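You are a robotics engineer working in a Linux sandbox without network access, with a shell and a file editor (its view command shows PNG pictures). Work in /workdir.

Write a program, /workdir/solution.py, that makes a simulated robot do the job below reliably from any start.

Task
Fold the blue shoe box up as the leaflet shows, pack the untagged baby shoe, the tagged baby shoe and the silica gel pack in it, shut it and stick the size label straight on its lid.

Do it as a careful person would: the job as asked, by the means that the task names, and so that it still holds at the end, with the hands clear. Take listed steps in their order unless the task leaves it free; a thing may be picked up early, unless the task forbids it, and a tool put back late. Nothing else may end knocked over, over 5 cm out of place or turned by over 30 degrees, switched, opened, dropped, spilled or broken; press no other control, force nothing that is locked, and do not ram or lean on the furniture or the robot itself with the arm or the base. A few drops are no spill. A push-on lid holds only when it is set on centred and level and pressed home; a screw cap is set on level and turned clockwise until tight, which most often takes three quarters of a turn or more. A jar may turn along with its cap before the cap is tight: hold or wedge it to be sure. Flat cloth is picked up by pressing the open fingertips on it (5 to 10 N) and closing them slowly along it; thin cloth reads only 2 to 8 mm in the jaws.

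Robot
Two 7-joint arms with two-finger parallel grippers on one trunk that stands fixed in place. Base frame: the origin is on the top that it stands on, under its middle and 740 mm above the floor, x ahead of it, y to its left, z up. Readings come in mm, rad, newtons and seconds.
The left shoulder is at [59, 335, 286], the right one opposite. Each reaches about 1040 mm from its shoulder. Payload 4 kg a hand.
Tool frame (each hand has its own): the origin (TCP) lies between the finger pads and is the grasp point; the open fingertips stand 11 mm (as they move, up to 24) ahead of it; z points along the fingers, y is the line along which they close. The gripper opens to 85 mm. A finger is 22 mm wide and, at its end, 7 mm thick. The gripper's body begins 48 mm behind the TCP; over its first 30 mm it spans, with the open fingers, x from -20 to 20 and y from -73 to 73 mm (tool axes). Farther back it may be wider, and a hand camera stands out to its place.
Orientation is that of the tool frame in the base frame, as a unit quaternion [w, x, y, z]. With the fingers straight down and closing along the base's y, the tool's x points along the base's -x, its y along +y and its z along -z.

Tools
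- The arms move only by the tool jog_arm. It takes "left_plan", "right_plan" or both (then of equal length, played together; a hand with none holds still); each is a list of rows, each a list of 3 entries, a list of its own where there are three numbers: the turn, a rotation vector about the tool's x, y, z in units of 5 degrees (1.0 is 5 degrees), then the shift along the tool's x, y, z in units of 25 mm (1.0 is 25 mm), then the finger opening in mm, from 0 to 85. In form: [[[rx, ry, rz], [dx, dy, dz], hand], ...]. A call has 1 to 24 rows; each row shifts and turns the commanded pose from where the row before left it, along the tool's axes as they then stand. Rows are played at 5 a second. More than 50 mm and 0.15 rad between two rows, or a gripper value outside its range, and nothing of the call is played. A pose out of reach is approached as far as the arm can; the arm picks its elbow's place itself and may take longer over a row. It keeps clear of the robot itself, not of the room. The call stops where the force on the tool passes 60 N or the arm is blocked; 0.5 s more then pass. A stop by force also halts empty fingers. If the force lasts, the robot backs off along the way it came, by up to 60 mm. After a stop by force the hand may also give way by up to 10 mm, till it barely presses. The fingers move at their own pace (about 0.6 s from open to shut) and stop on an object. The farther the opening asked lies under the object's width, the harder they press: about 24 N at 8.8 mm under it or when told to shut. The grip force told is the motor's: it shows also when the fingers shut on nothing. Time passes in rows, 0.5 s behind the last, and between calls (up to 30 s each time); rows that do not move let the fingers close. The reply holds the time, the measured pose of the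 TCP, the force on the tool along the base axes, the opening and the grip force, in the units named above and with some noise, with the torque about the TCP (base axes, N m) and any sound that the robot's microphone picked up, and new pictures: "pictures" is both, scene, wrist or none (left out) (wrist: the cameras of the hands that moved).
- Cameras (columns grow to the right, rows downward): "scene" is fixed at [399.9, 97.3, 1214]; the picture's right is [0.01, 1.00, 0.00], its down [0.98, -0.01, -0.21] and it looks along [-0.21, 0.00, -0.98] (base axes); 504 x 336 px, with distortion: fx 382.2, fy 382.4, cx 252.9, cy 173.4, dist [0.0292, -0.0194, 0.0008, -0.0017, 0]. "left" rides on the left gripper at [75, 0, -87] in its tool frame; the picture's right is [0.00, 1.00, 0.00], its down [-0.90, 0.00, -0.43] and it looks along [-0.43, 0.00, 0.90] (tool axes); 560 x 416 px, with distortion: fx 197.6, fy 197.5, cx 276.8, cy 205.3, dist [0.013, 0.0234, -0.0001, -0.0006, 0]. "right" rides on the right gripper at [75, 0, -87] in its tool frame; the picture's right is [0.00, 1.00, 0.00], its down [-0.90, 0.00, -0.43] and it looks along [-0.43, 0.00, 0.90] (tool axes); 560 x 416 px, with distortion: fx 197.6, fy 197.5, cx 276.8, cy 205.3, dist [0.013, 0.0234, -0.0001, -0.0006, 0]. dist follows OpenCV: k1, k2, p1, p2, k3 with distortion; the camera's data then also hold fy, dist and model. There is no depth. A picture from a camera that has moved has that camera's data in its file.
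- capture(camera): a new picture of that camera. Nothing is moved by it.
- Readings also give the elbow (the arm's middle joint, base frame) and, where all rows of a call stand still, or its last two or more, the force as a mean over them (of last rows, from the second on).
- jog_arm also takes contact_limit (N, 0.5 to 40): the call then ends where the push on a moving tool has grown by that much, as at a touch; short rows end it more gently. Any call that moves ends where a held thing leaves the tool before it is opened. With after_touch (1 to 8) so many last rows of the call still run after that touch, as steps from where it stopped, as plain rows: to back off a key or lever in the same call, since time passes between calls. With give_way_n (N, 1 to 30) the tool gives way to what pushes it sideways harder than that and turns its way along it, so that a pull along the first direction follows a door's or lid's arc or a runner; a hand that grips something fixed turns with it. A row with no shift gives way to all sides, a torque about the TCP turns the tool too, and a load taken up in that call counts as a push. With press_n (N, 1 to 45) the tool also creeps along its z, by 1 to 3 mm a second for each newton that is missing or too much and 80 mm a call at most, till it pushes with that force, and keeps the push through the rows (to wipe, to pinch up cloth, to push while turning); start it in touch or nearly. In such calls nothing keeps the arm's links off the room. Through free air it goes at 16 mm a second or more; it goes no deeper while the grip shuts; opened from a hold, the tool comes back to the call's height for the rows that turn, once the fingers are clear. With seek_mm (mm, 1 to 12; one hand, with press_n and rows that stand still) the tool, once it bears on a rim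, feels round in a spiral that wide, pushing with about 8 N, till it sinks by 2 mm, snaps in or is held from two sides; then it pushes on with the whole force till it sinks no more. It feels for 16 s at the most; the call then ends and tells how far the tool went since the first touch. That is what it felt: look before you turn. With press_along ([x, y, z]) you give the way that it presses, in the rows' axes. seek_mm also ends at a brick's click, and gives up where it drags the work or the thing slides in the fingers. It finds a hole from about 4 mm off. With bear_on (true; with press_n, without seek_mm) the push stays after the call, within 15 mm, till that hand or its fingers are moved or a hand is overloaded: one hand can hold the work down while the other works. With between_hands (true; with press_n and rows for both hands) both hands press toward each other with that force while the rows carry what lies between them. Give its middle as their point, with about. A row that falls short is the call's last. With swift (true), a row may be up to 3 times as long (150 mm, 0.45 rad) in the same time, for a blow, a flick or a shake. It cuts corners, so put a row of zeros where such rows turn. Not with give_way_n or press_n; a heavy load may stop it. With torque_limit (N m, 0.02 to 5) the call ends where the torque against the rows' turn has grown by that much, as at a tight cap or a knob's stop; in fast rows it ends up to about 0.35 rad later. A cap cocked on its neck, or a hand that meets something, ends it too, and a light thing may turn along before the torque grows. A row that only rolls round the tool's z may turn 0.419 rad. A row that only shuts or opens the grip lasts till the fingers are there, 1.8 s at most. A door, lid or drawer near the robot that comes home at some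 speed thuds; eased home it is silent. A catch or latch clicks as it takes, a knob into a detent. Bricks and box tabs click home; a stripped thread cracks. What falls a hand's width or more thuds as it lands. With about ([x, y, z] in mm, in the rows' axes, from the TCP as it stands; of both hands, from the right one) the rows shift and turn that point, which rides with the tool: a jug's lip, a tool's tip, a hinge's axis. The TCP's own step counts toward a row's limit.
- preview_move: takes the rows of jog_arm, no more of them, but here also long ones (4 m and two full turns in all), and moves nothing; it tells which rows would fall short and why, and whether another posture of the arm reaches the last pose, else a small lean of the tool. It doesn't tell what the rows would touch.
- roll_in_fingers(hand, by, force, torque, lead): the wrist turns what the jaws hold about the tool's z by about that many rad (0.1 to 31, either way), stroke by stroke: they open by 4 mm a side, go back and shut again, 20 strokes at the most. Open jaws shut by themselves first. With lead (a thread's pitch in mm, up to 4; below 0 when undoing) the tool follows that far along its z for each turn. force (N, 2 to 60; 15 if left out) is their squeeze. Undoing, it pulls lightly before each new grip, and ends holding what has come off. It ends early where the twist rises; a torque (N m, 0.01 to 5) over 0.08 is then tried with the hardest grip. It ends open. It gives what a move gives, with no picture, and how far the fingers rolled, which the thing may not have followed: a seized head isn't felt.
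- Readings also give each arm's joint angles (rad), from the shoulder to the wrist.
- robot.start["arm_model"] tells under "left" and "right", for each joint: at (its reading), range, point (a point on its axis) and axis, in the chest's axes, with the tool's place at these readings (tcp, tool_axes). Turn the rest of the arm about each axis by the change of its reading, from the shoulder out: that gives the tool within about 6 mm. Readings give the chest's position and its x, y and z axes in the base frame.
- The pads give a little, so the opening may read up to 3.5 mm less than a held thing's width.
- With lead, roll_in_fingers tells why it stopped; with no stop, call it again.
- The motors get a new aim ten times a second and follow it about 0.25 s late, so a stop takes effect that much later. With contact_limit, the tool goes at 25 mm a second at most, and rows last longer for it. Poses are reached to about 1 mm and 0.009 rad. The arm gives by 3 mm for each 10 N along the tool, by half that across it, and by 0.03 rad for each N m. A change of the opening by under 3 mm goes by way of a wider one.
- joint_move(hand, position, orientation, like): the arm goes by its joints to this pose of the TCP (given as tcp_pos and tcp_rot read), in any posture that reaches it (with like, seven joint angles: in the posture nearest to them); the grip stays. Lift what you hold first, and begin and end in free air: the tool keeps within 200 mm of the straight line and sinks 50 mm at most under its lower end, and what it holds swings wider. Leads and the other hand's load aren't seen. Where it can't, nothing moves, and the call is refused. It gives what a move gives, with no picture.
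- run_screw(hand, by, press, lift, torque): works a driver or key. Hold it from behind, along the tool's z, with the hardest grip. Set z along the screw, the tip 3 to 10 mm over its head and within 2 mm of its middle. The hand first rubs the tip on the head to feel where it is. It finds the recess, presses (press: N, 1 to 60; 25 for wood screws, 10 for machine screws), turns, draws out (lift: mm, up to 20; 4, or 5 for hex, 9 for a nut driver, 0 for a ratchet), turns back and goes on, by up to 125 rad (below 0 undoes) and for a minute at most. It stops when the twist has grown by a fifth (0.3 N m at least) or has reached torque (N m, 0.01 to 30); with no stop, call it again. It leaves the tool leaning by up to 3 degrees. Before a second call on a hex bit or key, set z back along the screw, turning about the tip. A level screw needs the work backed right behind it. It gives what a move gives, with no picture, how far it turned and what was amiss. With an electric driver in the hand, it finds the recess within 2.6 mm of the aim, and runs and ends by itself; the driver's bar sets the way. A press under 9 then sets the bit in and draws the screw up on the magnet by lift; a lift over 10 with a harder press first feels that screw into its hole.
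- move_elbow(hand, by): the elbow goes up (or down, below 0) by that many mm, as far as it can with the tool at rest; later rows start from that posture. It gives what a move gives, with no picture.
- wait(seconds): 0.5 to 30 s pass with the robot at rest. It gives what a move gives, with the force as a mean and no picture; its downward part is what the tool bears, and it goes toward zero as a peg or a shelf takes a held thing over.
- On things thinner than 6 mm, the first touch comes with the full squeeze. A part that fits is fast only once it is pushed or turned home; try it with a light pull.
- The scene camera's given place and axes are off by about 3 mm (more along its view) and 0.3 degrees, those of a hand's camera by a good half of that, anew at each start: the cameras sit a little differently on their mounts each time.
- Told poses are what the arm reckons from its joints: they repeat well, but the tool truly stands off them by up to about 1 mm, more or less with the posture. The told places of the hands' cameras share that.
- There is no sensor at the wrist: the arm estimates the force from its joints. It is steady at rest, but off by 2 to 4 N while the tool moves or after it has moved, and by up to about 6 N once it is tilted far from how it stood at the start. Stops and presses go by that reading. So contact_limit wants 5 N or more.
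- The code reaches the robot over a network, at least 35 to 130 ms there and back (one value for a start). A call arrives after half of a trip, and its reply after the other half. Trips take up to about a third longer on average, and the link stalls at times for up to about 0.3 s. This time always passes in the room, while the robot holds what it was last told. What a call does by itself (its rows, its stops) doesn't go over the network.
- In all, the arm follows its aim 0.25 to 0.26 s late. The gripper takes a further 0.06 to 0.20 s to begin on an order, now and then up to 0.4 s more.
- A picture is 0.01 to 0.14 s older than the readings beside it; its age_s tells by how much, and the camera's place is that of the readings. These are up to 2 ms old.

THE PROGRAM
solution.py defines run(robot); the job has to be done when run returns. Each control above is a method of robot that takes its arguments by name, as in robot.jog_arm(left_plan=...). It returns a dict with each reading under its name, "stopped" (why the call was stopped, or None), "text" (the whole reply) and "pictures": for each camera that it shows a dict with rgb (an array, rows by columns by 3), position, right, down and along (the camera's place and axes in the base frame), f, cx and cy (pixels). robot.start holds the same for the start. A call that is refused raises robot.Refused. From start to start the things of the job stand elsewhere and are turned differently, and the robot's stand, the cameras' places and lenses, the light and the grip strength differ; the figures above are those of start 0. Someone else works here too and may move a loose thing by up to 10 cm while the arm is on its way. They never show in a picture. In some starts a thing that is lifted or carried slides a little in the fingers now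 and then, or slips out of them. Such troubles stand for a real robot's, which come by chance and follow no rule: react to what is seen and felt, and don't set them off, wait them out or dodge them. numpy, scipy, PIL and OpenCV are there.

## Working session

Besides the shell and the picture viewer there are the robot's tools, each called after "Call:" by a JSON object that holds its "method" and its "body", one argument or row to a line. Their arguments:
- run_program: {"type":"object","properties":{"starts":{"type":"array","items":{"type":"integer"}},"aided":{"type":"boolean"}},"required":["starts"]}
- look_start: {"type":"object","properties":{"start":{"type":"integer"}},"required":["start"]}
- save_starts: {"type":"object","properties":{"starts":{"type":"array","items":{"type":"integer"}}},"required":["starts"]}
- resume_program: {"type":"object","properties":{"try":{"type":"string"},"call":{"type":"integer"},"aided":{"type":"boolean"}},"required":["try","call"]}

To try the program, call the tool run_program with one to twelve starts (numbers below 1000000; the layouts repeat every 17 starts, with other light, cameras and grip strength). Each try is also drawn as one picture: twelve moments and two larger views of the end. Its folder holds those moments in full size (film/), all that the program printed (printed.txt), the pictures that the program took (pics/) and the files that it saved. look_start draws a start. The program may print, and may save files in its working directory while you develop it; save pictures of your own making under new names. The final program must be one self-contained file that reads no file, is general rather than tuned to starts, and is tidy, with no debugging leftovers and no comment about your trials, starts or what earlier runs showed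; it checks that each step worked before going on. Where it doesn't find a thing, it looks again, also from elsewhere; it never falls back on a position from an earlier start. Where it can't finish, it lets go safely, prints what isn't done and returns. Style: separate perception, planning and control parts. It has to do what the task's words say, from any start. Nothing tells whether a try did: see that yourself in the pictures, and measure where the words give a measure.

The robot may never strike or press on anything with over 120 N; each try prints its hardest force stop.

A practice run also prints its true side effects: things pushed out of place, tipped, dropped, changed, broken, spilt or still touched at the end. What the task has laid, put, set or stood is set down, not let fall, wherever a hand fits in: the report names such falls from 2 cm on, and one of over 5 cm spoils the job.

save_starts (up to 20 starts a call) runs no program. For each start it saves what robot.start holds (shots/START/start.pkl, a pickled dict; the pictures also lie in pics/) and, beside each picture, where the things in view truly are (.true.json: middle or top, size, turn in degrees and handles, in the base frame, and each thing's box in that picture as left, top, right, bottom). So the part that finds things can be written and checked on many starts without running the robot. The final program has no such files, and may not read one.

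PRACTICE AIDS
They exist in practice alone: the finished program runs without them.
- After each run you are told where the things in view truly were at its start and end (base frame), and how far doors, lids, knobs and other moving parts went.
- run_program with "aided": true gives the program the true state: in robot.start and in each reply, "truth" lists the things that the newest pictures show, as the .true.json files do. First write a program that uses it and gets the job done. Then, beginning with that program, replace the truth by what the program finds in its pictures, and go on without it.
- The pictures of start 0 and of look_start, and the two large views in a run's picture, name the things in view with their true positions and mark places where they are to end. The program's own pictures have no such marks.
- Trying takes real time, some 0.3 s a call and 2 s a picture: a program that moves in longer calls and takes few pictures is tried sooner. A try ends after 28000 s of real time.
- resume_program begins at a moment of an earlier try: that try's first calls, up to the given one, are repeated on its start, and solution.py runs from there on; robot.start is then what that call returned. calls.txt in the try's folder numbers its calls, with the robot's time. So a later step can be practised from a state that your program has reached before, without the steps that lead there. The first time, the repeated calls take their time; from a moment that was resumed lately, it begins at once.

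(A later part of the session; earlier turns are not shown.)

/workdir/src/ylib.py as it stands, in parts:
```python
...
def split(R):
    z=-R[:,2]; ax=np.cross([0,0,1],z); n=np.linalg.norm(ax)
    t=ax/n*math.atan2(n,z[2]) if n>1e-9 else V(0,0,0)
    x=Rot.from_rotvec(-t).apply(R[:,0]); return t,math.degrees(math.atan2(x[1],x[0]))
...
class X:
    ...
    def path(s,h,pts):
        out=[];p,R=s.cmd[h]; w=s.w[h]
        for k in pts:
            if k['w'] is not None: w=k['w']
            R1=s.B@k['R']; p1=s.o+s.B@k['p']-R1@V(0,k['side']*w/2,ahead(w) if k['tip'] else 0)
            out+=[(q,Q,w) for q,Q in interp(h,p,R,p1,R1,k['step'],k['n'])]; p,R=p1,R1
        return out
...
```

Call:
{"method": "run_program", "body": {
  "starts": [144,145,146,147,148,167,154,500008,777777,31337,90210,424246]
}}

```text
start 144: the program ran to its end; ended at 510 s after 259 calls; force stops 0; side effects: none; picture: runs/073_start144/film.png
truly, at the start (base frame, mm): blue shoe box middle [246.0, 145.0, 2.0], turned 99.0 degrees; untagged baby shoe middle [296.0, -234.0, 31.0], turned -168.0 degrees; blue shoe box inside top [243.0, 144.0, 3.0], turned 99.0 degrees; tagged baby shoe middle [36.0, -191.0, 31.0], turned 136.0 degrees; silica gel pack middle [160.0, -324.0, 13.0], turned -161.0 degrees; size label middle [335.0, 554.0, 75.0], turned 126.0 degrees; blue shoe box right front ear middle [326.0, 295.0, 2.0], turned to -0.0 degrees (shut 90.0, open 0.0); shoe strap middle [298.0, -241.0, 46.0], turned to -0.0 degrees (shut 0.0, open 110.0); blue shoe box front wall middle [349.0, 162.0, 2.0], turned to 0.0 degrees (shut 90.0, open 0.0); label feeder middle [305.0, 532.0, 38.0], turned 126.0 degrees; blue shoe box right outer wall middle [222.0,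 289.0, 2.0], turned to -0.0 degrees (shut 90.0, open 0.0); blue shoe box right wall top middle [216.0, 329.0, 2.0], turned to 0.0 degrees (shut 90.0, open 0.0); blue shoe box left inner wall middle [284.0, -80.0, 2.0], turned to 0.0 degrees (shut 90.0, open 0.0); blue shoe box right inner wall middle [209.0, 369.0, 2.0], turned to 0.0 degrees (shut 90.0, open 0.0); blue shoe box left front ear middle [370.0, 28.0, 2.0], turned to -0.0 degrees (shut 90.0, open 0.0); blue shoe box left wall top middle [277.0, -40.0, 2.0], turned to 0.0 degrees (shut 90.0, open 0.0)
truly, at the end (base frame, mm): blue shoe box middle [296.0, 123.0, 2.0], turned 80.0 degrees; untagged baby shoe middle [260.0, 105.0, 34.0], turned -10.0 degrees; tagged baby shoe middle [319.0, 96.0, 34.0], turned -11.0 degrees; silica gel pack middle [214.0, -257.0, 20.0], turned -93.0 degrees; size label middle [335.0, 554.0, 75.0], turned 126.0 degrees; blue shoe box left lid wing middle [195.0, 13.0, 141.0], turned to 0.0 degrees (shut 90.0, open 0.0); blue shoe box left wall top middle [278.0, 19.0, 77.0], turned to 85.9 degrees (shut 90.0, open 0.0); blue shoe box left outer wall middle [277.0, 16.0, 39.0], turned to 89.6 degrees (shut 90.0, open 0.0); blue shoe box tuck flap middle [206.0, 138.0, 239.0], turned to -0.0 degrees (shut 90.0, open 0.0); blue shoe box lid middle [216.0, 137.0, 141.0], turned to -0.4 degrees (shut 90.0, open 0.0); shoe strap middle [261.0, 112.0, 49.0], turned to -0.0 degrees (shut 0.0, open 110.0); baby shoe tag middle [324.0, 122.0, 55.0], turned to 0.0 degrees (shut -10.0, open 30.0); blue shoe box back wall middle [227.0, 135.0, 39.0], turned to 84.5 degrees (shut 90.0, open 0.0); blue shoe box front wall middle [361.0, 111.0, 39.0], turned to 89.6 degrees (shut 90.0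, open 0.0)
truly, parts that move: blue shoe box right front ear turns from 90 (shut) to 0 (open) degrees: -0 at the start, -24.4 to 96.5 on the way, 89.6 at the end; shoe strap turns from 0 (shut) to 110 (open) degrees: -0 at the start, -0 to -0 on the way, -0 at the end; blue shoe box front wall turns from 90 (shut) to 0 (open) degrees: 0 at the start, 0 to 145.4 on the way, 89.6 at the end; blue shoe box right outer wall turns from 90 (shut) to 0 (open) degrees: -0 at the start, -0 to 90.4 on the way, 89.6 at the end; blue shoe box right wall top turns from 90 (shut) to 0 (open) degrees: 0 at the start, -1 to 92.1 on the way, 87.2 at the end; blue shoe box left inner wall turns from 90 (shut) to 0 (open) degrees: 0 at the start, 0 to 130.8 on the way, 93.5 at the end; blue shoe box right inner wall turns from 90 (shut) to 0 (open) degrees: 0 at the start, -0.1 to 130.9 on the way, 92.2 at the end; blue shoe box left front ear turns from 90 (shut) to 0 (open) degrees: -0 at the start, -45.7 to 97.3 on the way, 89.6 at the end
Stopped: the silica gel pack is no longer where it was. Not done: pack the silica gel pack; shut the box; stick the label on.

start 145: the program ran to its end; ended at 652 s after 330 calls; force stops 0; side effects: none; picture: runs/073_start145/film.png
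truly, at the start (base frame, mm): blue shoe box middle [326.0, -256.0, 2.0], turned 93.0 degrees; untagged baby shoe middle [289.0, -712.0, 31.0], turned -173.0 degrees; blue shoe box inside top [322.0, -256.0, 3.0], turned 93.0 degrees; tagged baby shoe middle [156.0, -555.0, 31.0], turned -108.0 degrees; silica gel pack middle [8.0, -506.0, 13.0], turned 41.0 degrees; size label middle [186.0, 102.0, 75.0], turned 57.0 degrees; shoe strap middle [290.0, -719.0, 46.0], turned to -0.0 degrees (shut 0.0, open 110.0); baby shoe tag middle [181.0, -563.0, 52.0], turned to 0.0 degrees (shut -10.0, open 30.0); shoe strap middle [163.0, -557.0, 46.0], turned to -0.0 degrees (shut 0.0, open 110.0); blue shoe box right wall top middle [315.0, -69.0, 2.0], turned to 0.0 degrees (shut 90.0, open 0.0); blue shoe box right inner wall middle [313.0, -29.0, 2.0], turned to 0.0 degrees (shut 90.0, open 0.0); blue shoe box right front ear middle [421.0, -115.0, 2.0], turned to -0.0 degrees (shut 90.0, open 0.0); blue shoe box right outer wall middle [318.0, -110.0, 2.0], turned to -0.0 degrees (shut 90.0, open 0.0); blue shoe box right back ear middle [216.0, -127.0, 2.0], turned to 0.0 degrees (shut 90.0, open 0.0); blue shoe box front wall middle [430.0, -250.0, 2.0], turned to 0.0 degrees (shut 90.0, open 0.0); blue shoe box left inner wall middle [340.0, -483.0, 2.0], turned to 0.0 degrees (shut 90.0, open 0.0)
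truly, at the end (base frame, mm): blue shoe box middle [297.0, -126.0, 2.0], turned 98.0 degrees; size label middle [299.0, -104.0, 75.0], turned 98.0 degrees
truly, parts that move: shoe strap turns from 0 (shut) to 110 (open) degrees: -0 at the start, -0 to -0 on the way, -0 at the end; baby shoe tag turns from -10 (shut) to 30 (open) degrees: 0 at the start, 0 to 0 on the way, 0 at the end; shoe strap turns from 0 (shut) to 110 (open) degrees: -0 at the start, -0 to -0 on the way, -0 at the end; blue shoe box right wall top turns from 90 (shut) to 0 (open) degrees: 0 at the start, 0 to 84.6 on the way, 83.2 at the end; blue shoe box right inner wall turns from 90 (shut) to 0 (open) degrees: 0 at the start, -0.1 to 129 on the way, 96.6 at the end; blue shoe box right front ear turns from 90 (shut) to 0 (open) degrees: -0 at the start, -46.1 to 96.6 on the way, 89.6 at the end; blue shoe box right outer wall turns from 90 (shut) to 0 (open) degrees: -0 at the start, -2.9 to 90.3 on the way, 89.7 at the end; blue shoe box right back ear turns from 90 (shut) to 0 (open) degrees: 0 at the start, 0 to 90.6 on the way, 89.6 at the end
The box is folded, packed, shut and labelled.

start 146: the program ran to its end; ended at 695 s after 355 calls; force stops 0; side effects: none; picture: runs/073_start146/film.png
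truly, at the start (base frame, mm): blue shoe box middle [258.0, -279.0, 2.0], turned 71.0 degrees; untagged baby shoe middle [18.0, -518.0, 31.0], turned 124.0 degrees; blue shoe box inside top [255.0, -277.0, 3.0], turned 71.0 degrees; tagged baby shoe middle [225.0, -663.0, 31.0], turned 25.0 degrees; silica gel pack middle [392.0, -486.0, 13.0], turned 136.0 degrees; size label middle [167.0, 49.0, 75.0], turned 102.0 degrees; blue shoe box left front ear middle [311.0, -440.0, 2.0], turned to -0.0 degrees (shut 90.0, open 0.0); blue shoe box front wall middle [356.0, -313.0, 2.0], turned to 0.0 degrees (shut 90.0, open 0.0); baby shoe tag middle [214.0, -639.0, 52.0], turned to 0.0 degrees (shut -10.0, open 30.0); blue shoe box right inner wall middle [333.0, -64.0, 2.0], turned to 0.0 degrees (shut 90.0, open 0.0); shoe strap middle [223.0, -657.0, 46.0], turned to -0.0 degrees (shut 0.0, open 110.0); blue shoe box right front ear middle [400.0, -185.0, 2.0], turned to -0.0 degrees (shut 90.0, open 0.0); blue shoe box right wall top middle [320.0, -102.0, 2.0], turned to 0.0 degrees (shut 90.0, open 0.0); blue shoe box left outer wall middle [210.0, -416.0, 2.0], turned to -0.0 degrees (shut 90.0, open 0.0); blue shoe box left wall top middle [197.0, -455.0, 2.0], turned to 0.0 degrees (shut 90.0, open 0.0); blue shoe box left inner wall middle [183.0, -493.0, 2.0], turned to 0.0 degrees (shut 90.0, open 0.0)
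truly, at the end (base frame, mm): blue shoe box middle [295.0, -123.0, 2.0], turned 100.0 degrees; size label middle [293.0, -102.0, 76.0], turned 100.0 degrees
truly, parts that move: blue shoe box left front ear turns from 90 (shut) to 0 (open) degrees: -0 at the start, -27.4 to 96.1 on the way, 89.6 at the end; blue shoe box front wall turns from 90 (shut) to 0 (open) degrees: 0 at the start, 0 to 146.5 on the way, 89.2 at the end; baby shoe tag turns from -10 (shut) to 30 (open) degrees: 0 at the start, 0 to 0 on the way, -0 at the end; blue shoe box right inner wall turns from 90 (shut) to 0 (open) degrees: 0 at the start, 0 to 129.8 on the way, 95.6 at the end; shoe strap turns from 0 (shut) to 110 (open) degrees: -0 at the start, -0 to -0 on the way, -0 at the end; blue shoe box right front ear turns from 90 (shut) to 0 (open) degrees: -0 at the start, -45.8 to 97.2 on the way, 89.6 at the end; blue shoe box right wall top turns from 90 (shut) to 0 (open) degrees: 0 at the start, -0.6 to 88.1 on the way, 84.4 at the end; blue shoe box left outer wall turns from 90 (shut) to 0 (open) degrees: -0 at the start, -0 to 90.3 on the way, 89.7 at the end
The box is folded, packed, shut and labelled.

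start 147: the program ran to its end; ended at 791 s after 377 calls; force stops 1, the hardest at 60 N; side effects: none; picture: runs/073_start147/film.png
truly, at the start (base frame, mm): blue shoe box middle [263.0, -201.0, 2.0], turned 63.0 degrees; untagged baby shoe middle [236.0, -665.0, 31.0], turned -163.0 degrees; blue shoe box inside top [260.0, -199.0, 3.0], turned 63.0 degrees; tagged baby shoe middle [0.0, -484.0, 31.0], turned 23.0 degrees; silica gel pack middle [215.0, -531.0, 13.0], turned 6.0 degrees; size label middle [215.0, 152.0, 75.0], turned 64.0 degrees; blue shoe box right wall top middle [347.0, -34.0, 2.0], turned to 0.0 degrees (shut 90.0, open 0.0); blue shoe box right inner wall middle [365.0, 2.0, 2.0], turned to 0.0 degrees (shut 90.0, open 0.0); blue shoe box right outer wall middle [329.0, -70.0, 2.0], turned to -0.0 degrees (shut 90.0, open 0.0); shoe strap middle [239.0, -672.0, 46.0], turned to -0.0 degrees (shut 0.0, open 110.0); blue shoe box right front ear middle [416.0, -126.0, 2.0], turned to -0.0 degrees (shut 90.0, open 0.0); blue shoe box right back ear middle [232.0, -34.0, 2.0], turned to 0.0 degrees (shut 90.0, open 0.0); blue shoe box front wall middle [356.0, -247.0, 2.0], turned to 0.0 degrees (shut 90.0, open 0.0); blue shoe box back wall middle [170.0, -154.0, 2.0], turned to -0.0 degrees (shut 90.0, open 0.0); blue shoe box right lid wing middle [135.0, 4.0, 2.0], turned to 0.0 degrees (shut 90.0, open 0.0); label feeder middle [182.0, 168.0, 38.0], turned 64.0 degrees
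truly, at the end (base frame, mm): blue shoe box middle [293.0, -123.0, 2.0], turned 100.0 degrees; size label middle [293.0, -100.0, 75.0], turned 101.0 degrees
truly, parts that move: blue shoe box right wall top turns from 90 (shut) to 0 (open) degrees: 0 at the start, -1.1 to 88.4 on the way, 84.9 at the end; blue shoe box right inner wall turns from 90 (shut) to 0 (open) degrees: 0 at the start, 0 to 126.6 on the way, 94.7 at the end; blue shoe box right outer wall turns from 90 (shut) to 0 (open) degrees: -0 at the start, -1.2 to 90.3 on the way, 89.7 at the end; shoe strap turns from 0 (shut) to 110 (open) degrees: -0 at the start, -0 to -0 on the way, -0 at the end; blue shoe box right front ear turns from 90 (shut) to 0 (open) degrees: -0 at the start, -45.5 to 95 on the way, 89.6 at the end; blue shoe box right back ear turns from 90 (shut) to 0 (open) degrees: 0 at the start, 0 to 90 on the way, 89.6 at the end; blue shoe box front wall turns from 90 (shut) to 0 (open) degrees: 0 at the start, 0 to 146.9 on the way, 89.7 at the end; blue shoe box back wall turns from 90 (shut) to 0 (open) degrees: -0 at the start, -0.1 to 86.3 on the way, 86 at the end
The box is folded, packed, shut and labelled.

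start 148: the program ran to its end; ended at 697 s after 351 calls; force stops 0; side effects: none; picture: runs/073_start148/film.png
truly, at the start (base frame, mm): blue shoe box middle [308.0, 91.0, 2.0], turned 86.0 degrees; untagged baby shoe middle [233.0, -392.0, 31.0], turned -144.0 degrees; blue shoe box inside top [304.0, 91.0, 3.0], turned 86.0 degrees; tagged baby shoe middle [299.0, -250.0, 31.0], turned 113.0 degrees; silica gel pack middle [119.0, -112.0, 13.0], turned 140.0 degrees; size label middle [302.0, 424.0, 75.0], turned 99.0 degrees; blue shoe box front wall middle [412.0, 83.0, 2.0], turned to 0.0 degrees (shut 90.0, open 0.0); blue shoe box right front ear middle [421.0, 218.0, 2.0], turned to -0.0 degrees (shut 90.0, open 0.0); blue shoe box right outer wall middle [320.0, 237.0, 2.0], turned to 0.0 degrees (shut 90.0, open 0.0); shoe strap middle [293.0, -253.0, 46.0], turned to -0.0 degrees (shut 0.0, open 110.0); baby shoe tag middle [275.0, -260.0, 52.0], turned to -0.0 degrees (shut -10.0, open 30.0); blue shoe box right wall top middle [323.0, 277.0, 2.0], turned to -0.0 degrees (shut 90.0, open 0.0); blue shoe box left front ear middle [400.0, -52.0, 2.0], turned to 0.0 degrees (shut 90.0, open 0.0); blue shoe box right inner wall middle [326.0, 317.0, 2.0], turned to -0.0 degrees (shut 90.0, open 0.0); blue shoe box back wall middle [205.0, 99.0, 2.0], turned to -0.0 degrees (shut 90.0, open 0.0); blue shoe box right back ear middle [217.0, 234.0, 2.0], turned to 0.0 degrees (shut 90.0, open 0.0)
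truly, at the end (base frame, mm): size label middle [312.0, 144.0, 75.0], turned 82.0 degrees; label feeder middle [266.0, 420.0, 38.0], turned 99.0 degrees
truly, parts that move: blue shoe box front wall turns from 90 (shut) to 0 (open) degrees: 0 at the start, 0 to 145.6 on the way, 84.7 at the end; blue shoe box right front ear turns from 90 (shut) to 0 (open) degrees: -0 at the start, -24.8 to 94.9 on the way, 89.6 at the end; blue shoe box right outer wall turns from 90 (shut) to 0 (open) degrees: 0 at the start, 0 to 90.3 on the way, 89.7 at the end; shoe strap turns from 0 (shut) to 110 (open) degrees: -0 at the start, -0 to -0 on the way, -0 at the end; baby shoe tag turns from -10 (shut) to 30 (open) degrees: -0 at the start, -0 to -0 on the way, 0 at the end; blue shoe box right wall top turns from 90 (shut) to 0 (open) degrees: -0 at the start, -1.2 to 93 on the way, 84.6 at the end; blue shoe box left front ear turns from 90 (shut) to 0 (open) degrees: 0 at the start, -46.1 to 170.5 on the way, 89.6 at the end; blue shoe box right inner wall turns from 90 (shut) to 0 (open) degrees: -0 at the start, -0 to 130.1 on the way, 95.7 at the end
The box is folded, packed, shut and labelled.

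start 167: the program ran to its end; ended at 900 s after 428 calls; force stops 0; side effects: none; picture: runs/073_start167/film.png
truly, at the start (base frame, mm): blue shoe box middle [238.0, 221.0, 2.0], turned -119.0 degrees; untagged baby shoe middle [86.0, 656.0, 31.0], turned 72.0 degrees; blue shoe box inside top [242.0, 219.0, 3.0], turned -119.0 degrees; tagged baby shoe middle [166.0, 528.0, 31.0], turned -116.0 degrees; silica gel pack middle [33.0, 569.0, 13.0], turned -177.0 degrees; size label middle [206.0, -90.0, 75.0], turned -126.0 degrees; leaflet middle [638.0, 436.0, 133.0], turned -77.0 degrees; blue shoe box right lid wing middle [360.0, 12.0, 2.0], turned to 0.0 degrees (shut 90.0, open 0.0); blue shoe box lid middle [420.0, 122.0, 2.0], turned to -0.0 degrees (shut 90.0, open 0.0); blue shoe box right back ear middle [264.0, 53.0, 2.0], turned to 0.0 degrees (shut 90.0, open 0.0); blue shoe box back wall middle [330.0, 171.0, 2.0], turned to -0.0 degrees (shut 90.0, open 0.0); blue shoe box tuck flap middle [506.0, 75.0, 2.0], turned to -0.0 degrees (shut 90.0, open 0.0); label feeder middle [236.0, -112.0, 38.0], turned -126.0 degrees; blue shoe box left inner wall middle [347.0, 420.0, 2.0], turned to 0.0 degrees (shut 90.0, open 0.0); blue shoe box left lid wing middle [480.0, 232.0, 2.0], turned to 0.0 degrees (shut 90.0, open 0.0); blue shoe box right outer wall middle [169.0, 93.0, 2.0], turned to -0.0 degrees (shut 90.0, open 0.0)
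truly, at the end (base frame, mm): blue shoe box middle [282.0, 98.0, 2.0], turned 80.0 degrees; size label middle [290.0, 119.0, 76.0], turned 80.0 degrees; leaflet middle [638.0, 436.0, 133.0], turned -77.0 degrees; pink insole middle [355.0, -844.0, 20.0], turned -90.0 degrees; insole rest middle [355.0, -845.0, 9.0], turned -90.0 degrees; masking tape middle [670.0, 750.0, 13.0], turned -90.0 degrees
truly, parts that move: blue shoe box right lid wing turns from 90 (shut) to 0 (open) degrees: 0 at the start, 0 to 93.1 on the way, 88.3 at the end; blue shoe box lid turns from 90 (shut) to 0 (open) degrees: -0 at the start, -0.4 to 95 on the way, 95 at the end; blue shoe box right back ear turns from 90 (shut) to 0 (open) degrees: 0 at the start, 0 to 90 on the way, 89.6 at the end; blue shoe box back wall turns from 90 (shut) to 0 (open) degrees: -0 at the start, -0 to 87.3 on the way, 87.1 at the end; blue shoe box tuck flap turns from 90 (shut) to 0 (open) degrees: -0 at the start, -0.3 to 101 on the way, 84.4 at the end; blue shoe box left inner wall turns from 90 (shut) to 0 (open) degrees: 0 at the start, -0.1 to 127.7 on the way, 93.7 at the end; blue shoe box left lid wing turns from 90 (shut) to 0 (open) degrees: 0 at the start, -0.4 to 92.3 on the way, 88.5 at the end; blue shoe box right outer wall turns from 90 (shut) to 0 (open) degrees: -0 at the start, -0 to 90.4 on the way, 89.7 at the end
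The box is folded, packed, shut and labelled.

start 154: the program ran to its end; ended at 973 s after 503 calls; force stops 0; side effects: none; picture: runs/073_start154/film.png
truly, at the start (base frame, mm): blue shoe box middle [480.0, -92.0, 2.0], turned 144.0 degrees; untagged baby shoe middle [803.0, -417.0, 31.0], turned -26.0 degrees; blue shoe box inside top [478.0, -95.0, 3.0], turned 144.0 degrees; tagged baby shoe middle [653.0, -372.0, 31.0], turned 136.0 degrees; silica gel pack middle [444.0, -440.0, 13.0], turned -110.0 degrees; size label middle [184.0, -48.0, 75.0], turned 110.0 degrees; leaflet middle [233.0, -605.0, 133.0], turned 145.0 degrees; blue shoe box front wall middle [542.0, -8.0, 2.0], turned to 0.0 degrees (shut 90.0, open 0.0); blue shoe box right front ear middle [432.0, 71.0, 2.0], turned to -0.0 degrees (shut 90.0, open 0.0); baby shoe tag middle [635.0, -391.0, 52.0], turned to 0.0 degrees (shut -10.0, open 30.0); blue shoe box left front ear middle [650.0, -89.0, 2.0], turned to -0.0 degrees (shut 90.0, open 0.0); shoe strap middle [648.0, -376.0, 46.0], turned to -0.0 degrees (shut 0.0, open 110.0); blue shoe box right outer wall middle [362.0, -6.0, 2.0], turned to -0.0 degrees (shut 90.0, open 0.0); blue shoe box left outer wall middle [598.0, -178.0, 2.0], turned to -0.0 degrees (shut 90.0, open 0.0); blue shoe box left lid wing middle [459.0, -333.0, 2.0], turned to 0.0 degrees (shut 90.0, open 0.0); blue shoe box right wall top middle [329.0, 18.0, 2.0], turned to 0.0 degrees (shut 90.0, open 0.0)
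truly, at the end (base frame, mm): size label middle [293.0, 171.0, 75.0], turned 84.0 degrees; leaflet middle [233.0, -605.0, 133.0], turned 145.0 degrees; masking tape middle [410.0, -863.0, 13.0], turned 135.0 degrees; blue shoe box right wall top middle [297.0, 255.0, 77.0], turned to 75.1 degrees (shut 90.0, open 0.0)
truly, parts that move: blue shoe box front wall turns from 90 (shut) to 0 (open) degrees: 0 at the start, 0 to 144.4 on the way, 89.5 at the end; blue shoe box right front ear turns from 90 (shut) to 0 (open) degrees: -0 at the start, -45.6 to 96.5 on the way, 89.6 at the end; baby shoe tag turns from -10 (shut) to 30 (open) degrees: 0 at the start, 0 to 0 on the way, -0 at the end; blue shoe box left front ear turns from 90 (shut) to 0 (open) degrees: -0 at the start, -21.4 to 95.8 on the way, 89.6 at the end; shoe strap turns from 0 (shut) to 110 (open) degrees: -0 at the start, -0 to -0 on the way, -0 at the end; blue shoe box right outer wall turns from 90 (shut) to 0 (open) degrees: -0 at the start, -0.5 to 90.4 on the way, 89.8 at the end; blue shoe box left outer wall turns from 90 (shut) to 0 (open) degrees: -0 at the start, -0 to 90.4 on the way, 89.7 at the end; blue shoe box left lid wing turns from 90 (shut) to 0 (open) degrees: 0 at the start, -0.3 to 92.5 on the way, 89 at the end
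The box is folded, packed, shut and labelled.

start 500008: the program ran to its end; ended at 660 s after 320 calls; force stops 0; side effects: none; picture: runs/073_start500008/film.png
truly, at the start (base frame, mm): blue shoe box middle [291.0, 38.0, 2.0], turned 112.0 degrees; untagged baby shoe middle [218.0, -415.0, 31.0], turned -36.0 degrees; blue shoe box inside top [287.0, 37.0, 3.0], turned 112.0 degrees; tagged baby shoe middle [217.0, -276.0, 31.0], turned 77.0 degrees; silica gel pack middle [75.0, -224.0, 13.0], turned 137.0 degrees; size label middle [256.0, 393.0, 75.0], turned 90.0 degrees; blue shoe box front wall middle [387.0, 78.0, 2.0], turned to 0.0 degrees (shut 90.0, open 0.0); blue shoe box left front ear middle [437.0, -48.0, 2.0], turned to -0.0 degrees (shut 90.0, open 0.0); blue shoe box right front ear middle [335.0, 202.0, 2.0], turned to -0.0 degrees (shut 90.0, open 0.0); blue shoe box left outer wall middle [346.0, -97.0, 2.0], turned to -0.0 degrees (shut 90.0, open 0.0); blue shoe box right outer wall middle [236.0, 174.0, 2.0], turned to -0.0 degrees (shut 90.0, open 0.0); blue shoe box left inner wall middle [376.0, -172.0, 2.0], turned to 0.0 degrees (shut 90.0, open 0.0); blue shoe box left wall top middle [361.0, -135.0, 2.0], turned to 0.0 degrees (shut 90.0, open 0.0); shoe strap middle [210.0, -274.0, 46.0], turned to -0.0 degrees (shut 0.0, open 110.0); blue shoe box right wall top middle [220.0, 211.0, 2.0], turned to 0.0 degrees (shut 90.0, open 0.0); blue shoe box back wall middle [194.0, -1.0, 2.0], turned to -0.0 degrees (shut 90.0, open 0.0)
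truly, at the end (base frame, mm): size label middle [303.0, 142.0, 75.0], turned 80.0 degrees; label feeder middle [220.0, 393.0, 38.0], turned 91.0 degrees
truly, parts that move: blue shoe box front wall turns from 90 (shut) to 0 (open) degrees: 0 at the start, 0 to 145.2 on the way, 89.7 at the end; blue shoe box left front ear turns from 90 (shut) to 0 (open) degrees: -0 at the start, -23.7 to 95.8 on the way, 89.6 at the end; blue shoe box right front ear turns from 90 (shut) to 0 (open) degrees: -0 at the start, -46 to 98.7 on the way, 89.6 at the end; blue shoe box left outer wall turns from 90 (shut) to 0 (open) degrees: -0 at the start, -0 to 90.3 on the way, 89.7 at the end; blue shoe box right outer wall turns from 90 (shut) to 0 (open) degrees: -0 at the start, -0.8 to 90.4 on the way, 89.7 at the end; blue shoe box left inner wall turns from 90 (shut) to 0 (open) degrees: 0 at the start, 0 to 130.6 on the way, 95.9 at the end; blue shoe box left wall top turns from 90 (shut) to 0 (open) degrees: 0 at the start, -1.3 to 90.9 on the way, 84.2 at the end; shoe strap turns from 0 (shut) to 110 (open) degrees: -0 at the start, -0 to -0 on the way, -0 at the end
The box is folded, packed, shut and labelled.

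start 777777: the program ran to its end; ended at 805 s after 388 calls; force stops 0; side effects: none; picture: runs/073_start777777/film.png
truly, at the start (base frame, mm): blue shoe box middle [258.0, -279.0, 2.0], turned 71.0 degrees; untagged baby shoe middle [18.0, -518.0, 31.0], turned 124.0 degrees; blue shoe box inside top [254.0, -277.0, 3.0], turned 71.0 degrees; tagged baby shoe middle [225.0, -663.0, 31.0], turned 25.0 degrees; silica gel pack middle [392.0, -486.0, 13.0], turned 136.0 degrees; size label middle [167.0, 49.0, 75.0], turned 102.0 degrees; blue shoe box right front ear middle [400.0, -185.0, 2.0], turned to -0.0 degrees (shut 90.0, open 0.0); blue shoe box right inner wall middle [333.0, -64.0, 2.0], turned to 0.0 degrees (shut 90.0, open 0.0); blue shoe box right wall top middle [320.0, -102.0, 2.0], turned to 0.0 degrees (shut 90.0, open 0.0); blue shoe box right outer wall middle [307.0, -141.0, 2.0], turned to -0.0 degrees (shut 90.0, open 0.0); blue shoe box left front ear middle [310.0, -440.0, 2.0], turned to -0.0 degrees (shut 90.0, open 0.0); blue shoe box front wall middle [356.0, -313.0, 2.0], turned to 0.0 degrees (shut 90.0, open 0.0); blue shoe box right back ear middle [206.0, -117.0, 2.0], turned to 0.0 degrees (shut 90.0, open 0.0); baby shoe tag middle [214.0, -639.0, 52.0], turned to 0.0 degrees (shut -10.0, open 30.0); blue shoe box left outer wall middle [210.0, -416.0, 2.0], turned to -0.0 degrees (shut 90.0, open 0.0); shoe strap middle [222.0, -657.0, 46.0], turned to -0.0 degrees (shut 0.0, open 110.0)
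truly, at the end (base frame, mm): blue shoe box middle [294.0, -126.0, 2.0], turned 100.0 degrees; size label middle [296.0, -104.0, 75.0], turned 99.0 degrees
truly, parts that move: blue shoe box right front ear turns from 90 (shut) to 0 (open) degrees: -0 at the start, -45.5 to 96.6 on the way, 89.6 at the end; blue shoe box right inner wall turns from 90 (shut) to 0 (open) degrees: 0 at the start, 0 to 129.3 on the way, 94.7 at the end; blue shoe box right wall top turns from 90 (shut) to 0 (open) degrees: 0 at the start, -1.1 to 88.4 on the way, 85.3 at the end; blue shoe box right outer wall turns from 90 (shut) to 0 (open) degrees: -0 at the start, -1.5 to 90.3 on the way, 89.7 at the end; blue shoe box left front ear turns from 90 (shut) to 0 (open) degrees: -0 at the start, -24.8 to 95.3 on the way, 89.6 at the end; blue shoe box front wall turns from 90 (shut) to 0 (open) degrees: 0 at the start, 0 to 145.6 on the way, 89.6 at the end; blue shoe box right back ear turns from 90 (shut) to 0 (open) degrees: 0 at the start, 0 to 90.8 on the way, 89.6 at the end; baby shoe tag turns from -10 (shut) to 30 (open) degrees: 0 at the start, 0 to 0 on the way, 0 at the end
The box is folded, packed, shut and labelled.

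start 31337: the program ran to its end; ended at 1031 s after 417 calls; force stops 0; side effects: none; picture: runs/073_start31337/film.png
truly, at the start (base frame, mm): blue shoe box middle [338.0, 244.0, 2.0], turned 74.0 degrees; untagged baby shoe middle [55.0, -139.0, 31.0], turned 65.0 degrees; blue shoe box inside top [334.0, 245.0, 3.0], turned 74.0 degrees; tagged baby shoe middle [313.0, -176.0, 31.0], turned -44.0 degrees; silica gel pack middle [102.0, 23.0, 13.0], turned 57.0 degrees; size label middle [286.0, 624.0, 75.0], turned 101.0 degrees; blue shoe box left front ear middle [400.0, 86.0, 2.0], turned to -0.0 degrees (shut 90.0, open 0.0); blue shoe box left wall top middle [287.0, 64.0, 2.0], turned to 0.0 degrees (shut 90.0, open 0.0); blue shoe box left outer wall middle [298.0, 103.0, 2.0], turned to -0.0 degrees (shut 90.0, open 0.0); blue shoe box left inner wall middle [277.0, 25.0, 2.0], turned to 0.0 degrees (shut 90.0, open 0.0); baby shoe tag middle [331.0, -157.0, 52.0], turned to 0.0 degrees (shut -10.0, open 30.0); blue shoe box right inner wall middle [399.0, 463.0, 2.0], turned to 0.0 degrees (shut 90.0, open 0.0); label feeder middle [249.0, 616.0, 38.0], turned 101.0 degrees; shoe strap middle [318.0, -171.0, 46.0], turned to -0.0 degrees (shut 0.0, open 110.0); blue shoe box front wall middle [438.0, 216.0, 2.0], turned to 0.0 degrees (shut 90.0, open 0.0); blue shoe box right wall top middle [388.0, 424.0, 2.0], turned to 0.0 degrees (shut 90.0, open 0.0)
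truly, at the end (base frame, mm): size label middle [298.0, 139.0, 76.0], turned 80.0 degrees; label feeder middle [252.0, 617.0, 38.0], turned 101.0 degrees
truly, parts that move: blue shoe box left front ear turns from 90 (shut) to 0 (open) degrees: -0 at the start, -45.5 to 96 on the way, 89.6 at the end; blue shoe box left wall top turns from 90 (shut) to 0 (open) degrees: 0 at the start, -0.4 to 87.3 on the way, 84.9 at the end; blue shoe box left outer wall turns from 90 (shut) to 0 (open) degrees: -0 at the start, -0.9 to 90.5 on the way, 89.7 at the end; blue shoe box left inner wall turns from 90 (shut) to 0 (open) degrees: 0 at the start, -0.1 to 128.7 on the way, 94.9 at the end; baby shoe tag turns from -10 (shut) to 30 (open) degrees: 0 at the start, 0 to 6 on the way, 6 at the end; blue shoe box right inner wall turns from 90 (shut) to 0 (open) degrees: 0 at the start, 0 to 129 on the way, 94.6 at the end; shoe strap turns from 0 (shut) to 110 (open) degrees: -0 at the start, -0 to -0 on the way, -0 at the end; blue shoe box front wall turns from 90 (shut) to 0 (open) degrees: 0 at the start, 0 to 146.1 on the way, 90 at the end
The box is folded, packed, shut and labelled.

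start 90210: the program ran to its end; ended at 685 s after 357 calls; force stops 0; side effects: none; picture: runs/073_start90210/film.png
truly, at the start (base frame, mm): blue shoe box middle [247.0, 144.0, 2.0], turned 99.0 degrees; untagged baby shoe middle [296.0, -234.0, 31.0], turned -168.0 degrees; blue shoe box inside top [243.0, 144.0, 3.0], turned 99.0 degrees; tagged baby shoe middle [36.0, -191.0, 31.0], turned 136.0 degrees; silica gel pack middle [160.0, -324.0, 13.0], turned -162.0 degrees; size label middle [335.0, 554.0, 75.0], turned 126.0 degrees; blue shoe box left front ear middle [370.0, 28.0, 2.0], turned to -0.0 degrees (shut 90.0, open 0.0); shoe strap middle [298.0, -241.0, 46.0], turned to -0.0 degrees (shut 0.0, open 110.0); blue shoe box left inner wall middle [284.0, -80.0, 2.0], turned to 0.0 degrees (shut 90.0, open 0.0); blue shoe box left wall top middle [277.0, -40.0, 2.0], turned to 0.0 degrees (shut 90.0, open 0.0); blue shoe box right front ear middle [326.0, 295.0, 2.0], turned to -0.0 degrees (shut 90.0, open 0.0); blue shoe box left outer wall middle [271.0, 0.0, 2.0], turned to -0.0 degrees (shut 90.0, open 0.0); label feeder middle [305.0, 532.0, 38.0], turned 126.0 degrees; blue shoe box front wall middle [349.0, 161.0, 2.0], turned to 0.0 degrees (shut 90.0, open 0.0); blue shoe box right wall top middle [216.0, 329.0, 2.0], turned to 0.0 degrees (shut 90.0, open 0.0); blue shoe box right outer wall middle [223.0, 288.0, 2.0], turned to -0.0 degrees (shut 90.0, open 0.0)
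truly, at the end (base frame, mm): blue shoe box middle [295.0, 125.0, 2.0], turned 80.0 degrees; size label middle [304.0, 144.0, 75.0], turned 80.0 degrees; label feeder middle [306.0, 533.0, 38.0], turned 126.0 degrees
truly, parts that move: blue shoe box left front ear turns from 90 (shut) to 0 (open) degrees: -0 at the start, -45.5 to 93.7 on the way, 89.6 at the end; shoe strap turns from 0 (shut) to 110 (open) degrees: -0 at the start, -0 to -0 on the way, -0 at the end; blue shoe box left inner wall turns from 90 (shut) to 0 (open) degrees: 0 at the start, 0 to 129.9 on the way, 96.4 at the end; blue shoe box left wall top turns from 90 (shut) to 0 (open) degrees: 0 at the start, -1.3 to 87 on the way, 83.3 at the end; blue shoe box right front ear turns from 90 (shut) to 0 (open) degrees: -0 at the start, -27.9 to 96.5 on the way, 89.6 at the end; blue shoe box left outer wall turns from 90 (shut) to 0 (open) degrees: -0 at the start, -2 to 90.4 on the way, 89.7 at the end; blue shoe box front wall turns from 90 (shut) to 0 (open) degrees: 0 at the start, 0 to 146.9 on the way, 88.9 at the end; blue shoe box right wall top turns from 90 (shut) to 0 (open) degrees: 0 at the start, -1.1 to 88.4 on the way, 81.9 at the end
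The box is folded, packed, shut and labelled.

start 424246: the program ran to its end; ended at 724 s after 354 calls; force stops 0; side effects: none; picture: runs/073_start424246/film.png
truly, at the start (base frame, mm): blue shoe box middle [263.0, -201.0, 2.0], turned 63.0 degrees; untagged baby shoe middle [236.0, -665.0, 31.0], turned -163.0 degrees; blue shoe box inside top [260.0, -199.0, 3.0], turned 63.0 degrees; tagged baby shoe middle [0.0, -484.0, 31.0], turned 23.0 degrees; silica gel pack middle [215.0, -531.0, 13.0], turned 6.0 degrees; size label middle [215.0, 152.0, 75.0], turned 64.0 degrees; shoe strap middle [239.0, -672.0, 46.0], turned to -0.0 degrees (shut 0.0, open 110.0); blue shoe box right inner wall middle [365.0, 2.0, 2.0], turned to 0.0 degrees (shut 90.0, open 0.0); blue shoe box right wall top middle [347.0, -34.0, 2.0], turned to 0.0 degrees (shut 90.0, open 0.0); blue shoe box right outer wall middle [329.0, -70.0, 2.0], turned to -0.0 degrees (shut 90.0, open 0.0); blue shoe box right front ear middle [416.0, -126.0, 2.0], turned to -0.0 degrees (shut 90.0, open 0.0); blue shoe box right back ear middle [232.0, -34.0, 2.0], turned to 0.0 degrees (shut 90.0, open 0.0); blue shoe box front wall middle [356.0, -247.0, 2.0], turned to 0.0 degrees (shut 90.0, open 0.0); label feeder middle [182.0, 168.0, 38.0], turned 64.0 degrees; blue shoe box right lid wing middle [135.0, 4.0, 2.0], turned to 0.0 degrees (shut 90.0, open 0.0); blue shoe box back wall middle [170.0, -154.0, 2.0], turned to -0.0 degrees (shut 90.0, open 0.0)
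truly, at the end (base frame, mm): blue shoe box middle [297.0, -123.0, 2.0], turned 100.0 degrees; size label middle [299.0, -101.0, 75.0], turned 100.0 degrees
truly, parts that move: shoe strap turns from 0 (shut) to 110 (open) degrees: -0 at the start, -0 to -0 on the way, -0 at the end; blue shoe box right inner wall turns from 90 (shut) to 0 (open) degrees: 0 at the start, 0 to 129.2 on the way, 96.1 at the end; blue shoe box right wall top turns from 90 (shut) to 0 (open) degrees: 0 at the start, -1.4 to 87.9 on the way, 83.8 at the end; blue shoe box right outer wall turns from 90 (shut) to 0 (open) degrees: -0 at the start, -1.2 to 90.4 on the way, 89.7 at the end; blue shoe box right front ear turns from 90 (shut) to 0 (open) degrees: -0 at the start, -45.5 to 97.4 on the way, 89.6 at the end; blue shoe box right back ear turns from 90 (shut) to 0 (open) degrees: 0 at the start, 0 to 90.7 on the way, 89.6 at the end; blue shoe box front wall turns from 90 (shut) to 0 (open) degrees: 0 at the start, 0 to 146.2 on the way, 90 at the end; blue shoe box right lid wing turns from 90 (shut) to 0 (open) degrees: 0 at the start, -0.1 to 92.4 on the way, 88.7 at the end
The box is folded, packed, shut and labelled.
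```

```bash
cd /workdir; ls runs/073_start144/pics/*.png | xargs -n1 basename | tail -32 | tr '\n' ' '; tail -50 runs/073_start144/calls.txt | tr '\n' ';'; python - <<'E'
import glob,os,cv2,numpy as np
P=sorted(glob.glob('/workdir/runs/073_start144/pics/*.png'),key=lambda p:int(os.path.basename(p).split('_')[0]))[-16:]
L=[]
for p in P:
    im=cv2.resize(cv2.imread(p),(336,250)); cv2.putText(im,os.path.basename(p),(4,16),0,0.55,(0,255,255),2); L.append(im)
cv2.imwrite('/workdir/v/a.png',np.vstack([np.hstack(L[i:i+4]) for i in range(0,16,4)]))
E
```

```text
201_left.png 204_left.png 209_left.png 210_scene.png 214_left.png 219_left.png 222_left.png 228_left.png 229_scene.png 233_left.png 235_left.png 238_left.png 245_left.png 247_left.png 249_left.png 251_left.png 255_left.png 258_left.png 260_left.png 262_left.png 265_left.png 269_left.png 271_left.png 273_left.png 275_left.png 277_left.png 279_left.png 282_left.png 288_left.png 290_left.png 292_left.png 295_left.png 210 423.7 s jog_arm;211 423.8 s capture;212 426.2 s jog_arm;213 426.2 s capture;214 428.1 s jog_arm;215 428.2 s capture;216 431.6 s jog_arm;217 431.7 s capture;218 434.8 s jog_arm;219 435.7 s jog_arm;220 435.9 s capture;221 442.5 s jog_arm;222 443.7 s jog_arm;223 443.7 s capture;224 445.8 s jog_arm;225 445.9 s capture;226 448.9 s jog_arm;227 448.9 s capture;228 451.8 s jog_arm;229 452.8 s jog_arm;230 452.8 s capture;231 459.3 s jog_arm;232 460.4 s jog_arm;233 460.4 s capture;234 462.5 s jog_arm;235 462.6 s capture;236 465.8 s jog_arm;237 465.9 s capture;238 469.9 s jog_arm;239 469.9 s capture;240 471.9 s jog_arm;241 472.0 s capture;242 475.9 s jog_arm;243 476.1 s capture;244 479.9 s jog_arm;245 480.9 s jog_arm;246 480.9 s capture;247 483.6 s jog_arm;248 485.4 s jog_arm;249 491.5 s jog_arm;250 492.7 s jog_arm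;251 492.8 s capture;252 494.4 s jog_arm;253 494.4 s capture;254 498.2 s jog_arm;255 498.3 s capture;256 502.1 s jog_arm;257 503.3 s jog_arm;258 503.3 s capture;259 509.8 s jog_arm;
```

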